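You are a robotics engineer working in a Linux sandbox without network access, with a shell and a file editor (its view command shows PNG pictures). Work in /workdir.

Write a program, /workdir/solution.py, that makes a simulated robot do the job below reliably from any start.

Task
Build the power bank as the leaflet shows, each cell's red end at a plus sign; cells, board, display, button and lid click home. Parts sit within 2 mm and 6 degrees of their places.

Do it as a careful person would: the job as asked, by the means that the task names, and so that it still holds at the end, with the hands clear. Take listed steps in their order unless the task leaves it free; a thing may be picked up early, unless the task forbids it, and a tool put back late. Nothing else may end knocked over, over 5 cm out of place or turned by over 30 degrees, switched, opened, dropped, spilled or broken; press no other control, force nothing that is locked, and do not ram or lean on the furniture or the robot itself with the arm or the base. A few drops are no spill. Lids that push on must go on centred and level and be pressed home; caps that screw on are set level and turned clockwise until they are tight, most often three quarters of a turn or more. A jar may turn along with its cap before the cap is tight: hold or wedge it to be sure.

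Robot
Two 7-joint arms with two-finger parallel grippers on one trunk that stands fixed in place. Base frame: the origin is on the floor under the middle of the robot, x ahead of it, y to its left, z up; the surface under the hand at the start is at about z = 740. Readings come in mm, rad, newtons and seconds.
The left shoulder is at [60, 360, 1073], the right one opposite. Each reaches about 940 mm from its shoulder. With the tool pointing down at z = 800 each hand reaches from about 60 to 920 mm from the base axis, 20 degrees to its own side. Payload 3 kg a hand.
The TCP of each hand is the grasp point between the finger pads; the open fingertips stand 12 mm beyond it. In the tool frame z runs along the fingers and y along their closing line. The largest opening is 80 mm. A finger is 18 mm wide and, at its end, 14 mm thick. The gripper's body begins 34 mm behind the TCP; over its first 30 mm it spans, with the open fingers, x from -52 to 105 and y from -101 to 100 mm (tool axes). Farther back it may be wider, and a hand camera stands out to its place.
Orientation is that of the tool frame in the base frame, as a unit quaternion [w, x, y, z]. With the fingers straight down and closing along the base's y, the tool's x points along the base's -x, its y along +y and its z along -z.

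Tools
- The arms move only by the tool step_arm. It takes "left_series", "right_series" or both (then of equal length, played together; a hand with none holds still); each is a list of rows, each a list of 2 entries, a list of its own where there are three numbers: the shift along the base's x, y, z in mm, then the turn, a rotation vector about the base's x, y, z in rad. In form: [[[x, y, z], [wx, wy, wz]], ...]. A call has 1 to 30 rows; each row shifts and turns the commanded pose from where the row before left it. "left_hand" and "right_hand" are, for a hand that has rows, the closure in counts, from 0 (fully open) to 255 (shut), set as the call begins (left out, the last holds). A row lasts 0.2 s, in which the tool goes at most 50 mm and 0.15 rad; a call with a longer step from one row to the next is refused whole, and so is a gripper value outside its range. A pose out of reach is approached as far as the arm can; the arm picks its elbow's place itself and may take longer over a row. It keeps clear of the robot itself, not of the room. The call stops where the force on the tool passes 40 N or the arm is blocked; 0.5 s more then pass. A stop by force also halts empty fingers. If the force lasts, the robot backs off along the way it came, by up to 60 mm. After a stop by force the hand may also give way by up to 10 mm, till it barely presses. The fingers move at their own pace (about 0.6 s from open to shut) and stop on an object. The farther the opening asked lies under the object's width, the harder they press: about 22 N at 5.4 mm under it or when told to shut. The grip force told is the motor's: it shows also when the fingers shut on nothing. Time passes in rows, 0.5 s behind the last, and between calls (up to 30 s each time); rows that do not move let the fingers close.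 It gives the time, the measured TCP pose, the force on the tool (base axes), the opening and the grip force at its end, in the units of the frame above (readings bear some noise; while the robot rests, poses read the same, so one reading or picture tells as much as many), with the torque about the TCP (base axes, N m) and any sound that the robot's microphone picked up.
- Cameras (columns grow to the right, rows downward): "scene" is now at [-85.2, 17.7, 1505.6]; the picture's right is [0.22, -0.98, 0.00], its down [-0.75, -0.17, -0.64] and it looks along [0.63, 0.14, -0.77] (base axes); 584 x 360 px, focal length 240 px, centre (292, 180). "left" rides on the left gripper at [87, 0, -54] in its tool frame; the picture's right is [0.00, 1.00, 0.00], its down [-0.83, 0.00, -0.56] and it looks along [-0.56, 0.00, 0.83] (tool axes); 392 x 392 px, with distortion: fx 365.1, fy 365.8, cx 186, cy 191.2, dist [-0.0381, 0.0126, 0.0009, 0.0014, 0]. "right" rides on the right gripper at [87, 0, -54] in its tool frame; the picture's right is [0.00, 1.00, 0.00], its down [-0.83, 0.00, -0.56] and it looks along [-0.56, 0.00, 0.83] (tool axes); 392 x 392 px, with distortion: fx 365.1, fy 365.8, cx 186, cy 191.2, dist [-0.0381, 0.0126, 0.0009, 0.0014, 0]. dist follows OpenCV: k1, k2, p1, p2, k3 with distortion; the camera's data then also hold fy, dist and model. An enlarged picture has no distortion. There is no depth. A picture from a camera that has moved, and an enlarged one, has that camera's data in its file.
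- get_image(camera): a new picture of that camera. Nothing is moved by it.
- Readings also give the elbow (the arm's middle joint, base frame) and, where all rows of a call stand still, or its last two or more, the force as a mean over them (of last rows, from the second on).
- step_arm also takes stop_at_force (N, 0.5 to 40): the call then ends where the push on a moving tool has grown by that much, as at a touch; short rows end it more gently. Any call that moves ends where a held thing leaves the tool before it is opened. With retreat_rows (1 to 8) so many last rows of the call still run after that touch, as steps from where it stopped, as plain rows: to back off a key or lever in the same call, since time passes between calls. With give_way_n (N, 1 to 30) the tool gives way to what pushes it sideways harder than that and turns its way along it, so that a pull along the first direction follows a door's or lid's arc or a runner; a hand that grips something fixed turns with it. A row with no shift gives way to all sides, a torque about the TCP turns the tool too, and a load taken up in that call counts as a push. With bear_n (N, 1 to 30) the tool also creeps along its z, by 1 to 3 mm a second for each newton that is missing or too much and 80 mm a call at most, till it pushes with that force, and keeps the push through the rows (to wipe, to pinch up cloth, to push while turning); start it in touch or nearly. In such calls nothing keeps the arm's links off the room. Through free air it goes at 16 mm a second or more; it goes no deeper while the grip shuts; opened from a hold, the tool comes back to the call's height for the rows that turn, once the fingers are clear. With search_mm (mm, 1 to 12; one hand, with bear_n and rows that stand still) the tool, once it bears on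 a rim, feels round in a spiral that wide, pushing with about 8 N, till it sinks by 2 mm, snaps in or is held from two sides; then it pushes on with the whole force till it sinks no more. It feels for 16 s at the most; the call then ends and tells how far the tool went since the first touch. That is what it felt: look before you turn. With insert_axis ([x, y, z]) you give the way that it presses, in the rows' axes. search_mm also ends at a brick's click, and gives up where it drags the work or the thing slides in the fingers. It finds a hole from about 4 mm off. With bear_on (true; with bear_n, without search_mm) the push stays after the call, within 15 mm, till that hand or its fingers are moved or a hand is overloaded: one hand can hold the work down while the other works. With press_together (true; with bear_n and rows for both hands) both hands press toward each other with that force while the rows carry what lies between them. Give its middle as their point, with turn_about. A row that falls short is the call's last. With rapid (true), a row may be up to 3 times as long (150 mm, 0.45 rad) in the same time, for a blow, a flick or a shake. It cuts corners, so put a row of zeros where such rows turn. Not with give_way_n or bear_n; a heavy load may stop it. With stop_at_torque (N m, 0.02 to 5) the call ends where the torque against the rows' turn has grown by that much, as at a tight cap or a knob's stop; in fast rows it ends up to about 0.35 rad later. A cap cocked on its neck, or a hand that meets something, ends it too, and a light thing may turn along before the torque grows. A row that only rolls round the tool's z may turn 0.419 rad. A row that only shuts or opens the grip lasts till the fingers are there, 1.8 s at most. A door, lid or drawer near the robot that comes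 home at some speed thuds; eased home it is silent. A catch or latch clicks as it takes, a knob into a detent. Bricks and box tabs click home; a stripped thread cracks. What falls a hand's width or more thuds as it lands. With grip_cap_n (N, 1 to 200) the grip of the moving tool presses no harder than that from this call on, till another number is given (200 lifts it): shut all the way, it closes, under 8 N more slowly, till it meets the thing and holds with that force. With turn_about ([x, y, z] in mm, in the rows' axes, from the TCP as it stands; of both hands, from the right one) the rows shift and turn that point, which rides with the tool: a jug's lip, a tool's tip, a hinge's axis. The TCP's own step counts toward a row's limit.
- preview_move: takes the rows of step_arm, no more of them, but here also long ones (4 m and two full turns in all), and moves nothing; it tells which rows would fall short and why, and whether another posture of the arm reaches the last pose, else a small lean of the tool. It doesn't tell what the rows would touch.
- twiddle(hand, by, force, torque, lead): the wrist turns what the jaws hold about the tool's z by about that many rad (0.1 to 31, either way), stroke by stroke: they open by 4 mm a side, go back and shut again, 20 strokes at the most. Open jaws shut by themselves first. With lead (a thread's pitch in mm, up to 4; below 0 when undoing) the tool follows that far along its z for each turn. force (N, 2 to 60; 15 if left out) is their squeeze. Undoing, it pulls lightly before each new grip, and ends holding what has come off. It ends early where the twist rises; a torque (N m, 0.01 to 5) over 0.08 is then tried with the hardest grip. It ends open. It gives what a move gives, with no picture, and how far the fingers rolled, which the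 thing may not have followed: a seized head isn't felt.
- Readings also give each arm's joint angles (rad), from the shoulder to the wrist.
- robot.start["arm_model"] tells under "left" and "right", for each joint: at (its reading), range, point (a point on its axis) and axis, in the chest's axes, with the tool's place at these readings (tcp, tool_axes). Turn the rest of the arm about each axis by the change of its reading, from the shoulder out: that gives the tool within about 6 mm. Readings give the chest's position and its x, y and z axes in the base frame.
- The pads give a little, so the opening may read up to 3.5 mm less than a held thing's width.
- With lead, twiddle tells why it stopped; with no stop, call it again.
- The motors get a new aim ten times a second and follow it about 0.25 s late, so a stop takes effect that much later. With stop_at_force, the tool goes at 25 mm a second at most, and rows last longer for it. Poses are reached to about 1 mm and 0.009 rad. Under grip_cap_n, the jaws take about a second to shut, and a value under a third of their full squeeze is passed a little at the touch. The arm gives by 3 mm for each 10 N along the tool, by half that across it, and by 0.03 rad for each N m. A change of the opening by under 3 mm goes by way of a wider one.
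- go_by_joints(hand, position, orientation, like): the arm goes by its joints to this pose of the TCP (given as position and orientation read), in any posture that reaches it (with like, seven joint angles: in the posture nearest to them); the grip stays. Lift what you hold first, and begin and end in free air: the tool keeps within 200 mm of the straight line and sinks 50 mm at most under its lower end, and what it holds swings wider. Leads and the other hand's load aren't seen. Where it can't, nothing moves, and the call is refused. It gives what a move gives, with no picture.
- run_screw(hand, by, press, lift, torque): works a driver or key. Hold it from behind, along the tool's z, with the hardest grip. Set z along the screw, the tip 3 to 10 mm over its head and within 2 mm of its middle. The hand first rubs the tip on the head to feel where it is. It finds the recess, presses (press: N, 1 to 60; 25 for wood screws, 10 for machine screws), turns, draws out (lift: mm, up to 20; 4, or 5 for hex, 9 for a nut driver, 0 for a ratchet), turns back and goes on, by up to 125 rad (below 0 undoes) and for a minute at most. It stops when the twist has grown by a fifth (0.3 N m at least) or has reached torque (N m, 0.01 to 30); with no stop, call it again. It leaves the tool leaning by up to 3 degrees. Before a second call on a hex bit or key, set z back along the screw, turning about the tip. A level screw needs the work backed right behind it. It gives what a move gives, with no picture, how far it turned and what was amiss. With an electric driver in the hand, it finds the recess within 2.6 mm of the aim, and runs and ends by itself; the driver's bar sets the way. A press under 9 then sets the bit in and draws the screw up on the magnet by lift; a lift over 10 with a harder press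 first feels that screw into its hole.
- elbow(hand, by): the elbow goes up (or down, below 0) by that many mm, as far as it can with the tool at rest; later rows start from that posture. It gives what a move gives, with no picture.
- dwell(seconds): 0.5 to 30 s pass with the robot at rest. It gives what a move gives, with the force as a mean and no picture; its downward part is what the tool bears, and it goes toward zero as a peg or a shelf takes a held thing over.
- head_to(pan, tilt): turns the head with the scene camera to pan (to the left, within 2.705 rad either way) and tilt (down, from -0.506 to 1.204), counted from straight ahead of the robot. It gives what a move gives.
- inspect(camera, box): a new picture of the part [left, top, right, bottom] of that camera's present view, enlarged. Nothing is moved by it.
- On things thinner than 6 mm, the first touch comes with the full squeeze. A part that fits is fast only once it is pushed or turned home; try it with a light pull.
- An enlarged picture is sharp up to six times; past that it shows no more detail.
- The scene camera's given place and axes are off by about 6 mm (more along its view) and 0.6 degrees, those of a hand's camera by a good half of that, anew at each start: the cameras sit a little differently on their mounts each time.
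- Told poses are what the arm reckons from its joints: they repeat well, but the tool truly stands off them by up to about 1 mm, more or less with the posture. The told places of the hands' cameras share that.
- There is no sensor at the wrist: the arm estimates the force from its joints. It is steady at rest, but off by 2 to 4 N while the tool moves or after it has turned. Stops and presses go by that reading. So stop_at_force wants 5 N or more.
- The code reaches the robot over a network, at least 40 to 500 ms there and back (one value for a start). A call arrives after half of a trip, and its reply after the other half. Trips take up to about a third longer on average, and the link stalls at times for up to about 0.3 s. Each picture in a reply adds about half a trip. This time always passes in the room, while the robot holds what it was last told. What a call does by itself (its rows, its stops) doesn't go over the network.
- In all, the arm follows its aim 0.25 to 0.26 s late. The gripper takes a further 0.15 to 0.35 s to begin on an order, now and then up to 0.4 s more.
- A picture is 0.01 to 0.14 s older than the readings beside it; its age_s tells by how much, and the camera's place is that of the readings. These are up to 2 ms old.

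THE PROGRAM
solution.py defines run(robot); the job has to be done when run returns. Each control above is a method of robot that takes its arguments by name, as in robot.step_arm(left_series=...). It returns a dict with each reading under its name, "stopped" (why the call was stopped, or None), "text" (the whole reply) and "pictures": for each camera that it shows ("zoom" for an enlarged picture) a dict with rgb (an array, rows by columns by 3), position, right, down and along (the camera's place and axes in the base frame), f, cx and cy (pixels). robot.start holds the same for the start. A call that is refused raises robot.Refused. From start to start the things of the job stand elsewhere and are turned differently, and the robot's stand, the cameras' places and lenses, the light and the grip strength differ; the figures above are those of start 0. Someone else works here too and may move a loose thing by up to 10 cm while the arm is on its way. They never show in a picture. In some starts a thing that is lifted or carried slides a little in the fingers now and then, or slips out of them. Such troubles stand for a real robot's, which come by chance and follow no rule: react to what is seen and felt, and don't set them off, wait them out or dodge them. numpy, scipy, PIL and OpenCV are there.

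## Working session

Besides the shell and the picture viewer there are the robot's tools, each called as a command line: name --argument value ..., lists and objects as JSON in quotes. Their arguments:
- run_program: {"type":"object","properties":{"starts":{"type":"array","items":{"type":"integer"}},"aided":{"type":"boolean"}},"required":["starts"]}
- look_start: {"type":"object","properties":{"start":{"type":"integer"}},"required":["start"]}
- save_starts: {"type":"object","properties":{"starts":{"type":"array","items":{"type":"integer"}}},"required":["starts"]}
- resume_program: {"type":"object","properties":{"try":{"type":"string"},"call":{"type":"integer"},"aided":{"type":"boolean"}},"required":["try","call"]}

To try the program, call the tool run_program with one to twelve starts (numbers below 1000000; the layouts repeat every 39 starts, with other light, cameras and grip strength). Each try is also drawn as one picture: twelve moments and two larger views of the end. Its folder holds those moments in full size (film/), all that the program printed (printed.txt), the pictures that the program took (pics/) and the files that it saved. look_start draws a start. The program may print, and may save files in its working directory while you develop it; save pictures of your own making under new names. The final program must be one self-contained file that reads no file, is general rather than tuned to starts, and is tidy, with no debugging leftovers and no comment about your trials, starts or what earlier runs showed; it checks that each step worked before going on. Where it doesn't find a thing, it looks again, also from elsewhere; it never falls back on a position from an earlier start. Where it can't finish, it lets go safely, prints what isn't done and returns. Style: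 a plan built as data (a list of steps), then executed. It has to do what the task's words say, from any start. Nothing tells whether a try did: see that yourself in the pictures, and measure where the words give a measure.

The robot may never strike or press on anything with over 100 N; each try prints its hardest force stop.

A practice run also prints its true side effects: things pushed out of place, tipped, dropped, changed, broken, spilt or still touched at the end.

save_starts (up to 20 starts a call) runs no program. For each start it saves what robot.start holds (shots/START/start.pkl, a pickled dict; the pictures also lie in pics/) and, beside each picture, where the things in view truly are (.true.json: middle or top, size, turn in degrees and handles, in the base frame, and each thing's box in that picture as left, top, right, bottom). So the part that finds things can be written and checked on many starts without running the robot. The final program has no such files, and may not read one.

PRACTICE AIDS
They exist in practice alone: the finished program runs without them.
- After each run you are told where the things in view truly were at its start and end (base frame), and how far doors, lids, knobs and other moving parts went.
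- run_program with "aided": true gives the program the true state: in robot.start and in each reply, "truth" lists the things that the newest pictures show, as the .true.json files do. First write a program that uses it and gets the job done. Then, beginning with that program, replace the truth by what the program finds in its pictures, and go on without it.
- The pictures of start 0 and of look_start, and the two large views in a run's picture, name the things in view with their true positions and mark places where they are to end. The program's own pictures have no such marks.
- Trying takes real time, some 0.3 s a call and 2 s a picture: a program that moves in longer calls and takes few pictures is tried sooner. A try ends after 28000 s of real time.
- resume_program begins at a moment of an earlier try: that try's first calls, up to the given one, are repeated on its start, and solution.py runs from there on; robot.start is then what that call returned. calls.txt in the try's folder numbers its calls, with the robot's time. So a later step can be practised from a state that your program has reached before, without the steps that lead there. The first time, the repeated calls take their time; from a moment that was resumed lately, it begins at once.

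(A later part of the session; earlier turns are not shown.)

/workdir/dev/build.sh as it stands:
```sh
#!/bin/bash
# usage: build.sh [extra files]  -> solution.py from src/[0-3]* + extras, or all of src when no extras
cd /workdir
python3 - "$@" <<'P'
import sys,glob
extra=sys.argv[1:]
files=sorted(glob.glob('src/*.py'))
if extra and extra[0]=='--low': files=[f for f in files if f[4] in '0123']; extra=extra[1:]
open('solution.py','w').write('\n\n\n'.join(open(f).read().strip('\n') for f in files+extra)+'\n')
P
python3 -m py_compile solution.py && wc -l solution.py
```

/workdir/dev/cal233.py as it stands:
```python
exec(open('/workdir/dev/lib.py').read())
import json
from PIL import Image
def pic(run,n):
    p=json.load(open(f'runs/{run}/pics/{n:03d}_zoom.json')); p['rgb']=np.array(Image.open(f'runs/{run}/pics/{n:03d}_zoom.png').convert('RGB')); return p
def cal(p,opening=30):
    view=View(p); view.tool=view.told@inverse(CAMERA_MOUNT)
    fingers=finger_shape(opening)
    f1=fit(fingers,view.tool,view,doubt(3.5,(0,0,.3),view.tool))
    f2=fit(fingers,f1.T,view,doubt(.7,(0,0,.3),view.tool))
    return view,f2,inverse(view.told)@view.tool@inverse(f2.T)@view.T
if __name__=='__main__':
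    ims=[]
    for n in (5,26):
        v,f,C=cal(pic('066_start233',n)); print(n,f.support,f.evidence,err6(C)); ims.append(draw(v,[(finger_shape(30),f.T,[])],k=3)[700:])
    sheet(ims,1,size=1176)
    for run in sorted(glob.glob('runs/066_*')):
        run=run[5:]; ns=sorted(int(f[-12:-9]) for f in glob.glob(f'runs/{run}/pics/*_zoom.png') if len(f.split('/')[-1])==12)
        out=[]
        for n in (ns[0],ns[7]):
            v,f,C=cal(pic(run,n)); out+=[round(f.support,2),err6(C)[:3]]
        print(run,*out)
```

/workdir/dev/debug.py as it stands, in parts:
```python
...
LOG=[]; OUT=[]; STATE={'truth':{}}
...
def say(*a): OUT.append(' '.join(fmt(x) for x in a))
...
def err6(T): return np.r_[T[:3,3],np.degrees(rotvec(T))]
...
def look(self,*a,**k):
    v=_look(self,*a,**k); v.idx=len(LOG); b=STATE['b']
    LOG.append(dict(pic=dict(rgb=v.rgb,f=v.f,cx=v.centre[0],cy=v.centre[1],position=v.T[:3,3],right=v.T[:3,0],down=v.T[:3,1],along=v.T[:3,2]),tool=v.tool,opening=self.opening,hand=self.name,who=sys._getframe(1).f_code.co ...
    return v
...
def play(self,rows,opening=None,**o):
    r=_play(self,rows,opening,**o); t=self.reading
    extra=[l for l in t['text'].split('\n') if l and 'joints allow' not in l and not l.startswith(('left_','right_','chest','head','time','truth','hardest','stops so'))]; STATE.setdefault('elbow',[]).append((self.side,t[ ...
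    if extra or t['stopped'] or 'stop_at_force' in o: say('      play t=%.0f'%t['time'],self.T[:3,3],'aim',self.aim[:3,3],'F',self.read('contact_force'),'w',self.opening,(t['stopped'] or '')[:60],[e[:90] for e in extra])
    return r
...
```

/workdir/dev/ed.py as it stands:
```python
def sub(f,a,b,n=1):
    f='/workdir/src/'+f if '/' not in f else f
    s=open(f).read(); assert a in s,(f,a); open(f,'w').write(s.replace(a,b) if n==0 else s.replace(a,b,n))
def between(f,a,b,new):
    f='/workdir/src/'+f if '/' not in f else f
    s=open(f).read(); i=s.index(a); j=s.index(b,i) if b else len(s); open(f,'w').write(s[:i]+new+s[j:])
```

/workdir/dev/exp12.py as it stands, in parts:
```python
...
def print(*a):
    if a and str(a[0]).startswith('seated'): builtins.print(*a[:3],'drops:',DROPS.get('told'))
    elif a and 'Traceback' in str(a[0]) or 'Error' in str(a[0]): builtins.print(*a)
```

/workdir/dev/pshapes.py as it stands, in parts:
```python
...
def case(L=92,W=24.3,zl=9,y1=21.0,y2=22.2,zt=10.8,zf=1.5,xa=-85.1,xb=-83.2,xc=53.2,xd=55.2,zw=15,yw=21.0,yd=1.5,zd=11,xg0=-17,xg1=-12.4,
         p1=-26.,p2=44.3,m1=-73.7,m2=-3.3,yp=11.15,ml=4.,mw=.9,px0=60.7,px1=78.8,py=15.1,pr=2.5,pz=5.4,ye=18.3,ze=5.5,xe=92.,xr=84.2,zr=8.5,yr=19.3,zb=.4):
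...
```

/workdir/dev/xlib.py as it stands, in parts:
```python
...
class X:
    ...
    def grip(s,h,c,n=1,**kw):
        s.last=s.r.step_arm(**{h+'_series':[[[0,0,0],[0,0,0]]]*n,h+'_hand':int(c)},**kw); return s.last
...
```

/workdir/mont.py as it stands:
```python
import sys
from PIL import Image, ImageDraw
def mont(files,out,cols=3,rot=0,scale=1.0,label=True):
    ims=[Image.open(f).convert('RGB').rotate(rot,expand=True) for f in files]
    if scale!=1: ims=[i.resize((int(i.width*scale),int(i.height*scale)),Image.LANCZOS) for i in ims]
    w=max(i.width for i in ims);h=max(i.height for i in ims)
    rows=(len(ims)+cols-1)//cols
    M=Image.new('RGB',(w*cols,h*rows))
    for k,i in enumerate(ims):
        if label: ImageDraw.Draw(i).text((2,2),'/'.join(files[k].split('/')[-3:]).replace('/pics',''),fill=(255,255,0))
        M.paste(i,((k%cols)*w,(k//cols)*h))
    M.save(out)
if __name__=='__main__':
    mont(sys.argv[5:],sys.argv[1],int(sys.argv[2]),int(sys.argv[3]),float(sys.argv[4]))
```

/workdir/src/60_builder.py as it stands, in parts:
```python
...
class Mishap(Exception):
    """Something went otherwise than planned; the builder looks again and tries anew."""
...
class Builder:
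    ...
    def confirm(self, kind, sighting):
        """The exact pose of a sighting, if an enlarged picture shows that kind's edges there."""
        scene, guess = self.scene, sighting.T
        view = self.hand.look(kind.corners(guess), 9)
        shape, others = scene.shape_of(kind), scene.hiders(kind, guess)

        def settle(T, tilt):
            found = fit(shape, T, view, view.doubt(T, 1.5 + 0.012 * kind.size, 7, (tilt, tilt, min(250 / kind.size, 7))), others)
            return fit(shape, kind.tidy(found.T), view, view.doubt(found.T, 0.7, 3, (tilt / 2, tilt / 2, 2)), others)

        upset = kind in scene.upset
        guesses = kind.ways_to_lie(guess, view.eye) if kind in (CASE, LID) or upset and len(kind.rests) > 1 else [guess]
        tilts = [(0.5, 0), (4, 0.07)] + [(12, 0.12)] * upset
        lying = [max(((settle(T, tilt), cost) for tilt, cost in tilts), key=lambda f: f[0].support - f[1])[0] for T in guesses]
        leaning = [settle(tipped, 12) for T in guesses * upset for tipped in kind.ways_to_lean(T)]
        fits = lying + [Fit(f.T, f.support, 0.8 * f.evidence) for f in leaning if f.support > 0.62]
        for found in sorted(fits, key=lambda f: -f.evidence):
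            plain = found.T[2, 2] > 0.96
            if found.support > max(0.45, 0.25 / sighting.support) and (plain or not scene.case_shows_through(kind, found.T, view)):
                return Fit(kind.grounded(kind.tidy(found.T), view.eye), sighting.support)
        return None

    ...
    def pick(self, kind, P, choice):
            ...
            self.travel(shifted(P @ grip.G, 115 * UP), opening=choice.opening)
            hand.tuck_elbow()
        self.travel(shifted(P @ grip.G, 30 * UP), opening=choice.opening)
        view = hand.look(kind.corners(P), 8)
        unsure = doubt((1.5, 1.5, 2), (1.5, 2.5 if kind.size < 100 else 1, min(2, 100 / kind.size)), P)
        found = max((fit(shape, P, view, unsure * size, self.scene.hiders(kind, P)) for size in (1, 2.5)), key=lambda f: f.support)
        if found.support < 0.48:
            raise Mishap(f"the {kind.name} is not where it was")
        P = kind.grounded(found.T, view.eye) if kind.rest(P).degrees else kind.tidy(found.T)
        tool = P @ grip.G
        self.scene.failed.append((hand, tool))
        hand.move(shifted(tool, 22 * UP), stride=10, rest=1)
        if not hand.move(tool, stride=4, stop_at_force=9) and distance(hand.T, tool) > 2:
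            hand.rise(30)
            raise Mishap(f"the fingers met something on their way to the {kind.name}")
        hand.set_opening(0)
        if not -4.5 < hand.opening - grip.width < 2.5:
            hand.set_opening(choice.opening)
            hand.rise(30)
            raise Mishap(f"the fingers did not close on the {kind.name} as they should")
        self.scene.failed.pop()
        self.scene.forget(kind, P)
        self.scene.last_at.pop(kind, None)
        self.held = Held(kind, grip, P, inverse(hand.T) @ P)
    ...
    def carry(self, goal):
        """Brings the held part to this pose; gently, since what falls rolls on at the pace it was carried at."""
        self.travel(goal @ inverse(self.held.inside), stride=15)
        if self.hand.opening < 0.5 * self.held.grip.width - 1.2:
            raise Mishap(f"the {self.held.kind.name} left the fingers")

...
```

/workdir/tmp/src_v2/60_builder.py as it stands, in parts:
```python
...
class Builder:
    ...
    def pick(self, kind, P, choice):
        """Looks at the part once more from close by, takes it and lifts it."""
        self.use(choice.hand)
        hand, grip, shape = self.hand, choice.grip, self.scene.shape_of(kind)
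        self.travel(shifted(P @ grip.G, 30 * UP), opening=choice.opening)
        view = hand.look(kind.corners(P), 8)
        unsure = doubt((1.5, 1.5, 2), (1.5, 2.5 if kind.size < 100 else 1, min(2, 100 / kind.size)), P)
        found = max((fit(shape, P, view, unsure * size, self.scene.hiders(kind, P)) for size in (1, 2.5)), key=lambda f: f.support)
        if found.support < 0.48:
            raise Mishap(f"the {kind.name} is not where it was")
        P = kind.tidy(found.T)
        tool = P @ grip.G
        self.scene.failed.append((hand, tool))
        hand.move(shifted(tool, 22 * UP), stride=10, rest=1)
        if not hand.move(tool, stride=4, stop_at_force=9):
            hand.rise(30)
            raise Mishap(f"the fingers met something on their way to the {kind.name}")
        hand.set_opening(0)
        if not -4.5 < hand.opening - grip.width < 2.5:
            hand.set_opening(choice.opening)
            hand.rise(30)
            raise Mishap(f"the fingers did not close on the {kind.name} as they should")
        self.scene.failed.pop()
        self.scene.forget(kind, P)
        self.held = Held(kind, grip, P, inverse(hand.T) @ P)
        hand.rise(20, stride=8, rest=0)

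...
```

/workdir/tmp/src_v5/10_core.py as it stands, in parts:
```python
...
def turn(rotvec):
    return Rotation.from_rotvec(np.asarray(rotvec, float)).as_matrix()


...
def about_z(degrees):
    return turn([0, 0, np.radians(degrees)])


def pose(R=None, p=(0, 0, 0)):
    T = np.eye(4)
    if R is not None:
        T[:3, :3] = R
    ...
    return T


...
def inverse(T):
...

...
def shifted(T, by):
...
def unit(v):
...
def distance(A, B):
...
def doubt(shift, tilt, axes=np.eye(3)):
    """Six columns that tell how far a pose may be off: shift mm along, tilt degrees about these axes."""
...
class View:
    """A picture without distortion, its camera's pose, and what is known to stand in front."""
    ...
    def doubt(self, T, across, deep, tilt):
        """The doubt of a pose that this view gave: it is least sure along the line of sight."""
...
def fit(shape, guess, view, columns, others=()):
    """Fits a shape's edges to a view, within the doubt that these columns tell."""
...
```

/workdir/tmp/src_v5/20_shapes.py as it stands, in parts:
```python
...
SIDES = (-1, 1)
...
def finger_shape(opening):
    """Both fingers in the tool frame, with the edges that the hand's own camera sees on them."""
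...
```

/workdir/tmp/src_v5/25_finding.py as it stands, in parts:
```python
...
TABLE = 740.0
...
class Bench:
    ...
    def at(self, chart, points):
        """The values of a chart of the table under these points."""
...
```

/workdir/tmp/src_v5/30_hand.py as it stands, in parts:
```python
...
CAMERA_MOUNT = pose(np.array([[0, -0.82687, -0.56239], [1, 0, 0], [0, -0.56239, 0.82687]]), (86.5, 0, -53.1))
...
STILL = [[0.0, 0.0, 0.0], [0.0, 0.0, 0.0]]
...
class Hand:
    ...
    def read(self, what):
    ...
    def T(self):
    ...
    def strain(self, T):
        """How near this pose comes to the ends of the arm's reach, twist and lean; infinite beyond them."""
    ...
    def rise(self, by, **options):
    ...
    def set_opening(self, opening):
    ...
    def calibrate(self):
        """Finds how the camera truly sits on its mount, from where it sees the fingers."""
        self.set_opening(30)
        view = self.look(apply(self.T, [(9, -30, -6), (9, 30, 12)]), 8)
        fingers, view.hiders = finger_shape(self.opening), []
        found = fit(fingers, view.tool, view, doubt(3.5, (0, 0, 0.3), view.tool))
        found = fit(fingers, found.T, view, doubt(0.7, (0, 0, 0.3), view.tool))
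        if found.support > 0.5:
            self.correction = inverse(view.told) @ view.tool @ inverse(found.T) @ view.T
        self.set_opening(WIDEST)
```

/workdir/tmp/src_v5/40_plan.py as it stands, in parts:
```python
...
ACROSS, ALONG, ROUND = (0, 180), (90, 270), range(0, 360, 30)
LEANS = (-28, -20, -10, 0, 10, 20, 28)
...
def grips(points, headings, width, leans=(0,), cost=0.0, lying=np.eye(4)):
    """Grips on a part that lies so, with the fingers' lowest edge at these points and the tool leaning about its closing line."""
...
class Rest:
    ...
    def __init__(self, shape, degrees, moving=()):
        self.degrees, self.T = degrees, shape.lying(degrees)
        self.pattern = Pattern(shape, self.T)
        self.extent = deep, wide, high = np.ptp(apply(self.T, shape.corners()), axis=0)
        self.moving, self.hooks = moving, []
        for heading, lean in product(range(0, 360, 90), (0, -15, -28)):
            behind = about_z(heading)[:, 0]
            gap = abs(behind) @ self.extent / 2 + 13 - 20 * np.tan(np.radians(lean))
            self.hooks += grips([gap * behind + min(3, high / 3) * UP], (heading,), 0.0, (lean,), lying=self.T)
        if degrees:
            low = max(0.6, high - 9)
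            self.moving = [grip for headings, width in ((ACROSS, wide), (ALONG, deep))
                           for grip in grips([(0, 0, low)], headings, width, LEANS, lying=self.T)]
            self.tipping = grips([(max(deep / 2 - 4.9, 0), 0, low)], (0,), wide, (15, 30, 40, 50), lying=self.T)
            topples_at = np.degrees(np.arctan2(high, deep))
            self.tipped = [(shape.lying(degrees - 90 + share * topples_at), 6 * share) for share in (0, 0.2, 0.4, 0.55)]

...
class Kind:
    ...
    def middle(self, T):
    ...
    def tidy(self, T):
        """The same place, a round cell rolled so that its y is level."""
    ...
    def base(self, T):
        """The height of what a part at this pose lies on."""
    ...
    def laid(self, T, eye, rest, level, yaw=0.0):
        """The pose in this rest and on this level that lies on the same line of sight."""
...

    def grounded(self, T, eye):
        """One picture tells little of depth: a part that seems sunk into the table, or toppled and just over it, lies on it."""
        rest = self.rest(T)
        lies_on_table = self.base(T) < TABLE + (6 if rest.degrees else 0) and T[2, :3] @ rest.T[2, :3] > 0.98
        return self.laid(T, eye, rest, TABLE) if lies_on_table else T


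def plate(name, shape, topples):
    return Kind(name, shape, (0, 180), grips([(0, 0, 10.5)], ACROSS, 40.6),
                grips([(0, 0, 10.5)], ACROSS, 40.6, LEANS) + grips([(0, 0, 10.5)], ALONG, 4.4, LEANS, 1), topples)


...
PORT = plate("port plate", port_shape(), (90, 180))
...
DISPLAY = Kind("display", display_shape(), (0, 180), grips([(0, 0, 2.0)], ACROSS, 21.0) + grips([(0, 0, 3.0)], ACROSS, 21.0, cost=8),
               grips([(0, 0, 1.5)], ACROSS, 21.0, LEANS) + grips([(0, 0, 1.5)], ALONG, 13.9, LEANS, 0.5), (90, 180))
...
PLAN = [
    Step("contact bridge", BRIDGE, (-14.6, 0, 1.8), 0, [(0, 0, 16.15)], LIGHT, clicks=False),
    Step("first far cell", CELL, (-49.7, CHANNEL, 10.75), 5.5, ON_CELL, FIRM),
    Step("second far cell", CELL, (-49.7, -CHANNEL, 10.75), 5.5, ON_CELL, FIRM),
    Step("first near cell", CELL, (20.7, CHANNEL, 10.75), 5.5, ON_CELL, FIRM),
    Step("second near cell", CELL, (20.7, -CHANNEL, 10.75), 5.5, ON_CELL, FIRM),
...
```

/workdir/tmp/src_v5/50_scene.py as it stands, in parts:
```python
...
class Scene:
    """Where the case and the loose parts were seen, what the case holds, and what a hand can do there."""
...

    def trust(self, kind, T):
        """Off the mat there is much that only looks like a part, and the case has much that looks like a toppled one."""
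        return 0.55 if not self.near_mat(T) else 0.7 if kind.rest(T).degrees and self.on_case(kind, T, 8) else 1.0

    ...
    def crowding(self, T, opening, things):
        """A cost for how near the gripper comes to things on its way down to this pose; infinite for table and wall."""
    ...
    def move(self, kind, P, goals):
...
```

```bash
cd /workdir; cat > dev/cal2.py <<'EOF'
exec(open('/workdir/dev/cal233.py').read().split("if __name__")[0])
from multiprocessing import Pool
def cal_new(p,opening=30):
    view=View(p); view.tool=view.told@inverse(CAMERA_MOUNT)
    fingers=finger_shape(opening)
    rough=[fit(fingers,shifted(view.tool,depth*view.T[:3,2]),view,doubt(3.0,(0,0,.3),view.tool)) for depth in (-12,-6,0,6,12)]
    f2=max((fit(fingers,r.T,view,doubt(.7,(0,0,.3),view.tool)) for r in rough),key=lambda f:f.evidence)
    return view,f2,inverse(view.told)@view.tool@inverse(f2.T)@view.T
def job(a):
    run,n=a; p=pic(run,n); old=[];new=[]
    for op in (29.8,29.9,30,30.1,30.2):
        v,f,C=cal(p,op); old.append(np.r_[f.support,f.evidence,err6(C)[:3]])
        v,f,C=cal_new(p,op); new.append(np.r_[f.support,f.evidence,err6(C)[:3]])
    return run,n,np.array(old),np.array(new)
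jobs=[]
for run in sorted(glob.glob('runs/066_*')+glob.glob('runs/054_*')+glob.glob('runs/040_*')+glob.glob('runs/038_*')):
    run=run[5:]; ns=sorted(int(f[-12:-9]) for f in glob.glob(f'runs/{run}/pics/*_zoom.png') if len(f.split('/')[-1])==12)
    jobs+=[(run,ns[0]),(run,ns[7])]
import os
with Pool(os.cpu_count()) as P: R=P.map(job,jobs)
for run,n,old,new in R:
    ref=np.median(new[:,2:],0)
    eo,en=np.linalg.norm(old[:,2:]-ref,axis=1),np.linalg.norm(new[:,2:]-ref,axis=1)
    if eo.max()>1.2 or en.max()>1.2: print(run,n,'ref',ref,'old',eo,old[eo.argmax()],'new',en,new[en.argmax()])
N=np.array([np.median(r[3],0) for r in R]); print(len(R),'support',N[:,0].min(),N[:,0].mean(),'evidence',N[:,1].min(),'sd',N[:,2:].std(0),'max',abs(N[:,2:]).max(0))
EOF
nproc; time OMP_NUM_THREADS=1 OPENBLAS_NUM_THREADS=1 python dev/cal2.py
```

```text
2
038_start95 27 ref [-0.51 -6.25  6.67] old [8.78 8.92 9.32 9.48 9.45] [ 0.46  5.56 -1.94 -9.41 -2.15] new [0.36 0.18 0.   0.18 0.36] [ 0.75 23.4  -0.52 -6.39  6.33]
066_start226 25 ref [-0.47  0.46  8.28] old [0.33 6.82 0.01 0.16 0.33] [0.42 4.4  0.22 4.22 2.64] new [0.34 0.17 0.   0.16 0.31] [ 0.71 23.14 -0.47  0.57  8.6 ]
066_start233 5 ref [1.94 1.39 9.16] old [0.3  0.16 0.07 0.18 9.26] [ 0.61 13.2   4.49 -1.35  0.69] new [0.32 0.16 0.   0.17 0.32] [ 0.74 23.18  1.93  1.28  8.86]
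066_start234 5 ref [-2.78  1.91 10.1 ] old [8.8  8.97 9.15 9.31 0.33] [ 0.62 14.53 -0.61 -0.83  1.46] new [0.32 0.16 0.   0.16 0.32] [ 0.77 23.09 -2.8   1.8   9.8 ]
96 support 0.6060576603597567 0.7023681036423399 evidence 16.247992201800514 sd [2.07 1.91 4.46] max [ 5.54  6.25 10.1 ]
real	0m29.337s
user	0m55.441s
sys	0m0.578s
```

```bash
cd /workdir
python - <<'EOF'
import sys; sys.path.insert(0,'dev')
from ed import sub
sub('src/30_hand.py','''        found = fit(fingers, view.tool, view, doubt(3.5, (0, 0, 0.3), view.tool))
        found = fit(fingers, found.T, view, doubt(0.7, (0, 0, 0.3), view.tool))
        if found.support > 0.5:
''','''        guesses = [shifted(view.tool, depth * view.T[:3, 2]) for depth in (-12, -6, 0, 6, 12)]
        rough = [fit(fingers, guess, view, doubt(3.0, (0, 0, 0.3), view.tool)) for guess in guesses]
        found = max((fit(fingers, f.T, view, doubt(0.7, (0, 0, 0.3), view.tool)) for f in rough), key=lambda f: f.evidence)
        if found.support > 0.52:
''')
EOF
cat dev/ed.py; grep -n "def calibrate" -A14 src/30_hand.py; cat runs/066_start229/printed.txt | uniq -c; ls runs/066_start229/pics | grep -v json | tail -75 | tr '\n' ' '; wc -l runs/066_start229/calls.txt
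```

```text
def sub(f,a,b,n=1):
    f='/workdir/src/'+f if '/' not in f else f
    s=open(f).read(); assert a in s,(f,a); open(f,'w').write(s.replace(a,b) if n==0 else s.replace(a,b,n))
def between(f,a,b,new):
    f='/workdir/src/'+f if '/' not in f else f
    s=open(f).read(); i=s.index(a); j=s.index(b,i) if b else len(s); open(f,'w').write(s[:i]+new+s[j:])
160:    def calibrate(self):
161-        """Finds how the camera truly sits on its mount, from where it sees the fingers."""
162-        self.set_opening(30)
163-        view = self.look(apply(self.T, [(9, -30, -6), (9, 30, 12)]), 8)
164-        fingers, view.hiders = finger_shape(self.opening), []
165-        guesses = [shifted(view.tool, depth * view.T[:3, 2]) for depth in (-12, -6, 0, 6, 12)]
166-        rough = [fit(fingers, guess, view, doubt(3.0, (0, 0, 0.3), view.tool)) for guess in guesses]
167-        found = max((fit(fingers, f.T, view, doubt(0.7, (0, 0, 0.3), view.tool)) for f in rough), key=lambda f: f.evidence)
168-        if found.support > 0.52:
169-            self.correction = inverse(view.told) @ view.tool @ inverse(found.T) @ view.T
170-        self.set_opening(WIDEST)
      1 contact bridge: the case is not where it was
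      1 second near cell: the left hand stopped on its way: stopped in row 9 (left hand): the held thing left the tool; the commanded pose is now the measured one
      1 port plate: the right hand stopped on its way: stopped in row 12 (right hand): the held thing left the tool; the commanded pose is now the measured one
     11 port plate: the fingers met something on their way to the port plate
      1 Not done: port plate, lid
349_zoom.png 351_zoom.png 359_zoom.png 360_zoom.png 362_zoom.png 369_zoom.png 376_zoom.png 378_zoom.png 379_zoom.png 381_zoom.png 392_zoom.png 394_zoom.png 395_zoom.png 397_zoom.png 410_zoom.png 411_zoom.png 413_zoom.png 418_zoom.png 419_zoom.png 422_zoom.png 428_zoom.png 429_zoom.png 432_zoom.png 444_zoom.png 445_zoom.png 446_zoom.png 448_zoom.png 455_zoom.png 457_zoom.png 459_zoom.png 461_zoom.png 463_zoom.png 465_zoom.png 468_zoom.png 470_zoom.png 472_zoom.png 474_zoom.png 476_zoom.png 478_zoom.png 482_zoom.png 483_zoom.png 485_zoom.png 491_zoom.png 492_zoom.png 494_zoom.png 501_zoom.png 502_zoom.png 504_zoom.png 510_zoom.png 511_zoom.png 513_zoom.png 521_zoom.png 523_zoom.png 525_zoom.png 527_zoom.png 529_zoom.png 531_zoom.png 534_zoom.png 536_zoom.png 538_zoom.png 540_zoom.png 542_zoom.png 544_zoom.png 548_zoom.png 549_zoom.png 551_zoom.png 556_zoom.png 557_zoom.png 559_zoom.png 565_zoom.png 566_zoom.png 569_zoom.png 575_zoom.png 576_zoom.png 578_zoom.png 528 runs/066_start229/calls.txt
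```

View /workdir/runs/066_start229/film.png

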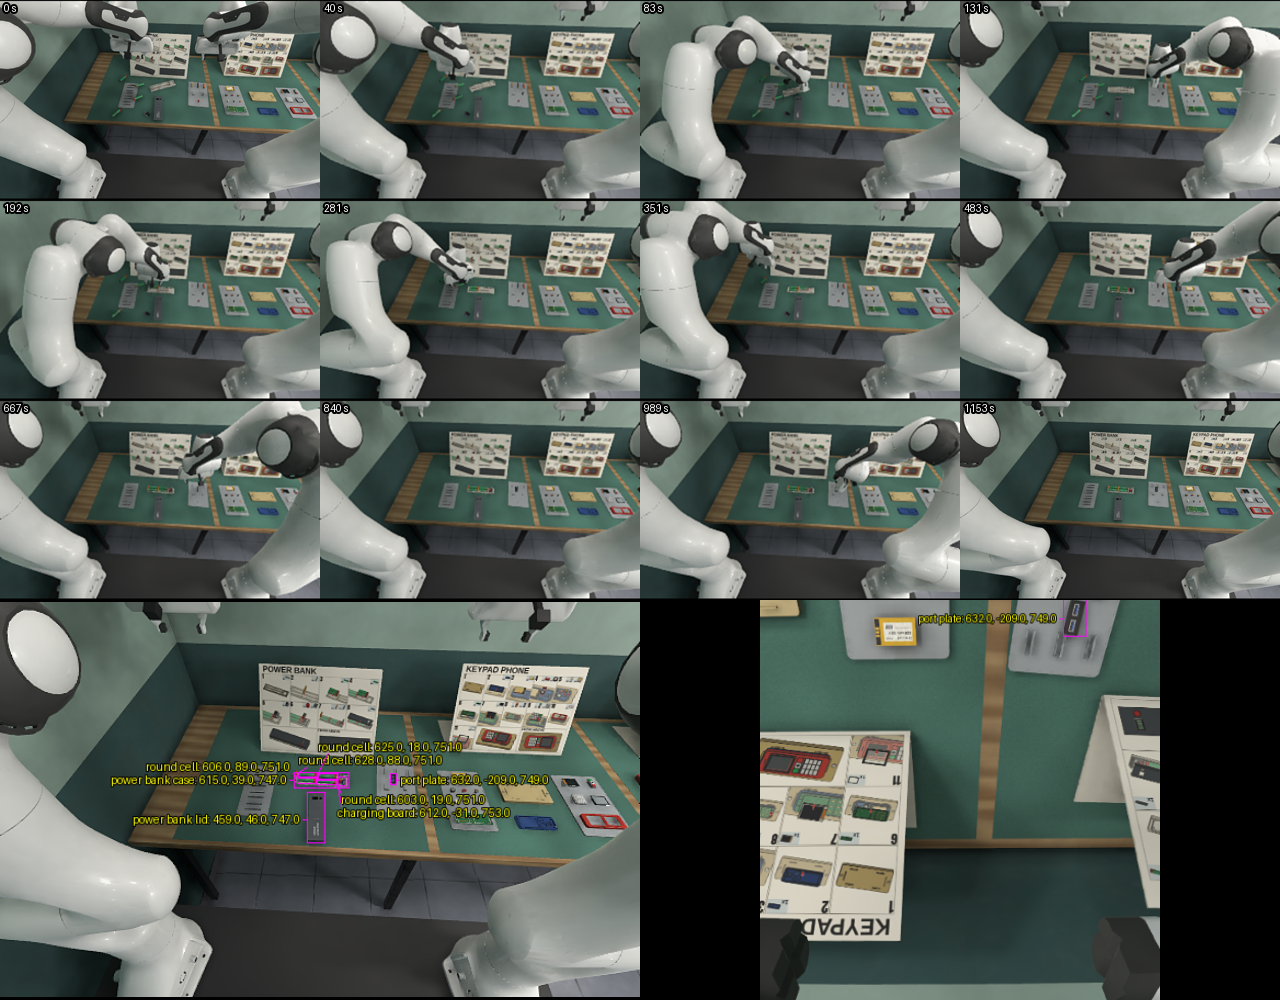

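```bash
cd /workdir; python - <<'EOF'
fs=[f'runs/066_start229/pics/{n:03d}_zoom.png' for n in (410,411,413,418,419,422,429,432,445,446,448,485)]
from mont import mont
mont(fs,'tmp/v.png',4,0,0.8)
EOF
sed -n 368,400p runs/066_start229/calls.txt | tr '\n' ';'
```

```text
368 731.2 s step_arm;369 733.5 s step_arm;370 736.7 s step_arm;371 736.8 s inspect;372 737.3 s inspect;373 753.0 s step_arm;374 753.1 s inspect;375 754.4 s step_arm;376 756.6 s step_arm;377 758.8 s step_arm;378 765.4 s step_arm;379 766.9 s step_arm;380 767.0 s inspect;381 767.5 s inspect;382 783.6 s step_arm;383 785.2 s step_arm;384 785.3 s inspect;385 786.7 s step_arm;386 789.5 s step_arm;387 790.5 s step_arm;388 791.9 s step_arm;389 796.6 s step_arm;390 799.0 s step_arm;391 801.8 s step_arm;392 803.8 s step_arm;393 806.0 s step_arm;394 810.9 s step_arm;395 811.0 s inspect;396 811.6 s inspect;397 814.6 s inspect;398 830.0 s step_arm;399 830.1 s inspect;400 831.5 s step_arm;
```

View /workdir/tmp/v.png

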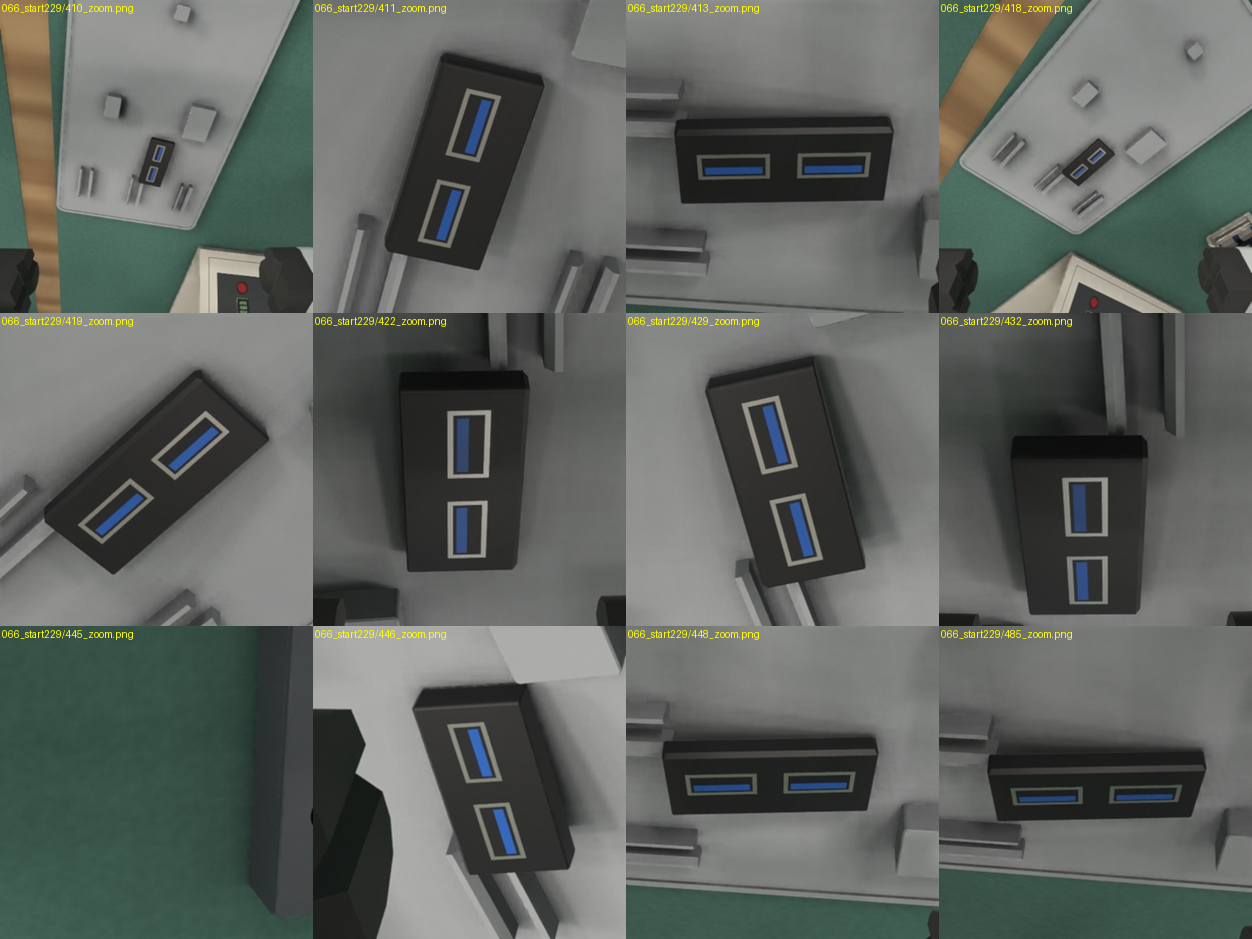

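```bash
cd /workdir; python - <<'EOF'
import sys; sys.path.insert(0,'dev')
from ed import sub, between
between('40_plan.py','''    def grounded(self, T, eye):''','''def plate(name''','''
''')
sub('50_scene.py','''    def trust(self, kind, T):''','''    def grounded(self, kind, T, eye):
        """One picture tells little of depth: a part that seems sunk into the table, or toppled and just over bare mat, lies on it."""
        rest, ring = kind.rest(T), [kind.middle(T) + (kind.size / 2 + 8) * about_z(side)[:, 0] for side in ROUND]
        slack = 6 if rest.degrees and self.bench.at(self.bench.bare, np.array(ring)).mean() > 0.35 else 0
        lies_on_table = kind.base(T) < TABLE + slack and T[2, :3] @ rest.T[2, :3] > 0.98
        return kind.laid(T, eye, rest, TABLE) if lies_on_table else T

    def trust(self, kind, T):''')
sub('60_builder.py','kind.grounded(kind.tidy(found.T), view.eye)','scene.grounded(kind, kind.tidy(found.T), view.eye)')
sub('60_builder.py','P = kind.grounded(found.T, view.eye) if','P = self.scene.grounded(kind, found.T, view.eye) if')
sub('60_builder.py','''        if not hand.move(tool, stride=4, stop_at_force=9) and distance(hand.T, tool) > 2:
            hand.rise(30)
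            raise Mishap(f"the fingers met something on their way to the {kind.name}")
''','''        if not hand.move(tool, stride=4, stop_at_force=9):
            if distance(hand.T, tool) > (5.5 if kind.rest(P).degrees else 2):
                hand.rise(30)
                raise Mishap(f"the fingers met something on their way to the {kind.name}")
            hand.rise(0.6)
''')
sub('40_plan.py','''                           for grip in grips([(0, 0, low)], headings, width, LEANS, lying=self.T)]
''','''                           for grip in grips([(0, 0, low)], headings, width, LEANS, lying=self.T)]
            self.moving += grips([(0, k * 0.3 * wide, low) for k in SIDES if wide > 30], ALONG, deep, cost=2, lying=self.T)
''')
EOF
grep -n "grounded" src/*.py; sed -n '/def ways_to_lean/,/^def plate/p' src/40_plan.py; cat dev/exp15.py; cat dev/exp12.py; sed -n 340,368p runs/066_start229/calls.txt | tr '\n' ';'
```

```text
src/50_scene.py:53:    def grounded(self, kind, T, eye):
src/60_builder.py:112:                return Fit(scene.grounded(kind, kind.tidy(found.T), view.eye), sighting.support)
src/60_builder.py:200:        P = self.scene.grounded(kind, found.T, view.eye) if kind.rest(P).degrees else kind.tidy(found.T)
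    def ways_to_lean(self, T):
        """This pose tipped to all sides, as when a part leans on another."""
        return [nudged(T, np.r_[0, 0, 0, 0.5 * about_z(side)[:, 0]], self.middle(T)) for side in range(0, 360, 60)]


def plate(name, shape, topples):
def build(b):
    sc=b.scene; b.hand=min(b.hands,key=lambda h:h.T[2,3]); at=b.hand.T[:3,3]
    t=b.hand.reading['time']; n=5 if t<400 else 10 if t>820 else 7; b.ASIDES=b.ASIDES[:6]
    for st in PLAN[:n]: sc.assembly=sc.assembly.with_part(st.kind.shape,pose(p=st.home)); sc.loose[st.kind]-=1; STATE['seated'].append(st.title)
    b.hand.rise(100); sc.upset.add(PLAN[n].kind); sc.last_at[PLAN[n].kind]=at
    for st in PLAN[n:n+1]: b.carry_out(st)
Builder.build=build
# drops over the case
_align=Builder.align; DROPS={}
def align(self,step,goal,beyond):
    if 'rng' not in DROPS:
        rng=DROPS['rng']=np.random.default_rng(int(abs(self.hand.robot.start['left_position'][0]*10+self.hand.robot.start['right_position'][1]*1000))); DROPS['steps']=[PLAN[i].title for i in rng.choice(11,3,replace=False,p=np.array([0,0,1,1,0,2,6,3,1,3,5])/22)]+['first far cell']
    rng=DROPS['rng']; h=self.hand; sc=self.scene
    if step.title in DROPS['steps']:
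        DROPS['steps'].remove(step.title)
        if step.title=='first far cell':
            y=min((0,100,200),key=lambda y:sc.bench.nearest_foot(y,y,30)+abs(y-sc.case[1,3])*-0.2); x=min(sc.bench.nearest_foot(y,y,30),860)
            goals=[flat(x-75,y,749.3,yaw) for yaw in rng.uniform(50,130)+np.array([0,180])]; G=min(goals,key=lambda G:h.strain(G@inverse(self.held.inside)))
            if h.strain(G@inverse(self.held.inside))<9:
                self.put_down(G); tool=grips([(x-125,y,744)],(0,),0,(-20,))[0].G
                self.travel(shifted(tool,25*UP),opening=0); h.move(tool,stride=5,stop_at_force=7); h.slide(tool[:3,3]+[65,0,0],stride=15); h.slide(tool[:3,3]+[20,0,40]); h.play([STILL]*10)
                h.look(); say('DROP',step.title,G[:2,3],'wall','pic',len(LOG)-1); DROPS.setdefault('told',[]).append('wall')
                self.scene.upset.add(CELL); self.overlook(G[:3,3]+[50,0,0]); raise Mishap('DROP')
            return _align(self,step,goal,beyond)
        for _ in range(50):
            xy=np.array([np.clip(step.home[0]+rng.normal()*45,-88,88),rng.uniform(-24,24)]); yaw=rng.normal()*20
            G=shifted(pose(about_z(yaw)@goal[:3,:3],(*xy,0)),[0,0,0]); G=shifted(G,(36-step.kind.corners(G)[:,2].min())*UP)
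            if h.strain(sc.case@G@inverse(self.held.inside))<9 and abs(xy[0]-step.home[0])<80: break
        self.carry(sc.case@G); h.set_opening(min(self.held.grip.width+14,80)); h.play([STILL]*4)
        h.look(CASE.corners(sc.case),10); say('DROP',step.title,xy,yaw,'pic',len(LOG)-1); h.rise(30); h.set_opening(0); DROPS.setdefault('told',[]).append(step.title)
        raise Mishap('DROP')
    return _align(self,step,goal,beyond)
Builder.align=align
import builtins
def print(*a):
    if a and str(a[0]).startswith('seated'): builtins.print(*a[:3],'drops:',DROPS.get('told'))
    elif a and 'Traceback' in str(a[0]) or 'Error' in str(a[0]): builtins.print(*a)
340 654.5 s step_arm;341 657.5 s step_arm;342 658.7 s step_arm;343 661.0 s step_arm;344 663.3 s step_arm;345 667.1 s step_arm;346 667.2 s inspect;347 669.5 s step_arm;348 669.6 s inspect;349 670.1 s inspect;350 686.7 s step_arm;351 686.8 s inspect;352 688.0 s step_arm;353 690.8 s step_arm;354 692.8 s step_arm;355 694.3 s step_arm;356 698.1 s step_arm;357 700.5 s step_arm;358 702.4 s step_arm;359 704.4 s step_arm;360 706.6 s step_arm;361 712.4 s step_arm;362 713.6 s go_by_joints;363 713.7 s inspect;364 714.2 s inspect;365 727.9 s step_arm;366 728.0 s inspect;367 729.4 s step_arm;368 731.2 s step_arm;
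```

```bash
cd /workdir
cat > dev/exp16.py <<'EOF'
# drops over the tray, plates only
PLAN[:]=[PLAN[0],PLAN[8],PLAN[9]]
_align=Builder.align; DROPS={}
def align(self,step,goal,beyond):
    if 'rng' not in DROPS:
        DROPS['rng']=np.random.default_rng(int(abs(self.hand.robot.start['left_position'][0]*10+self.hand.robot.start['right_position'][1]*1000))); DROPS['steps']=[s.title for s in PLAN]
    rng=DROPS['rng']; h=self.hand; sc=self.scene; held=self.held
    if step.title in DROPS['steps'] and step.kind.base(held.origin)>TABLE+2:
        DROPS['steps'].remove(step.title)
        O=held.origin; way=unit((sc.case[:3,3]-O[:3,3])*[1,1,0])
        for _ in range(50):
            p=O[:3,3]+way*rng.uniform(10,45)+[-rng.uniform(0,50),rng.normal()*8,0]; p[2]=TABLE+38
            G=pose(about_z(rng.normal()*20)@O[:3,:3]@turn([0,rng.choice([-1,1])*rng.uniform(.35,.5),0]),p)
            if h.strain(G@inverse(held.inside))<9 and sc.crowding(G@inverse(held.inside),60,[])<9: break
        self.carry(G); h.set_opening(min(held.grip.width+14,80)); h.play([STILL]*4)
        h.look(); say('DROP',step.title,p,'pic',len(LOG)-1); h.rise(30); h.set_opening(0); DROPS.setdefault('told',[]).append(step.title)
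        raise Mishap('DROP')
    return _align(self,step,goal,beyond)
Builder.align=align
import builtins
def print(*a):
    if a and str(a[0]).startswith('seated'): builtins.print(*a[:3],'drops:',len(DROPS.get('told',[])))
    elif a and 'Traceback' in str(a[0]) or 'Error' in str(a[0]): builtins.print(*a)
_run=run
def run(robot):
    _run(robot); raise SystemExit('experiment')
EOF
sed -i 's/^PLAN\[:\]=\[PLAN\[0\],PLAN\[8\],PLAN\[9\]\]/PLAN[:]=[PLAN[0],PLAN[8],PLAN[9]]; Builder.ASIDES=Builder.ASIDES[:8]/' dev/exp16.py
dev/build.sh dev/debug.py dev/exp16.py; python -c "import solution as s; print(len(s.PORT.rests[1].moving), len(s.DISPLAY.rests[1].moving))"
```

```text
2039 solution.py
32 28
```

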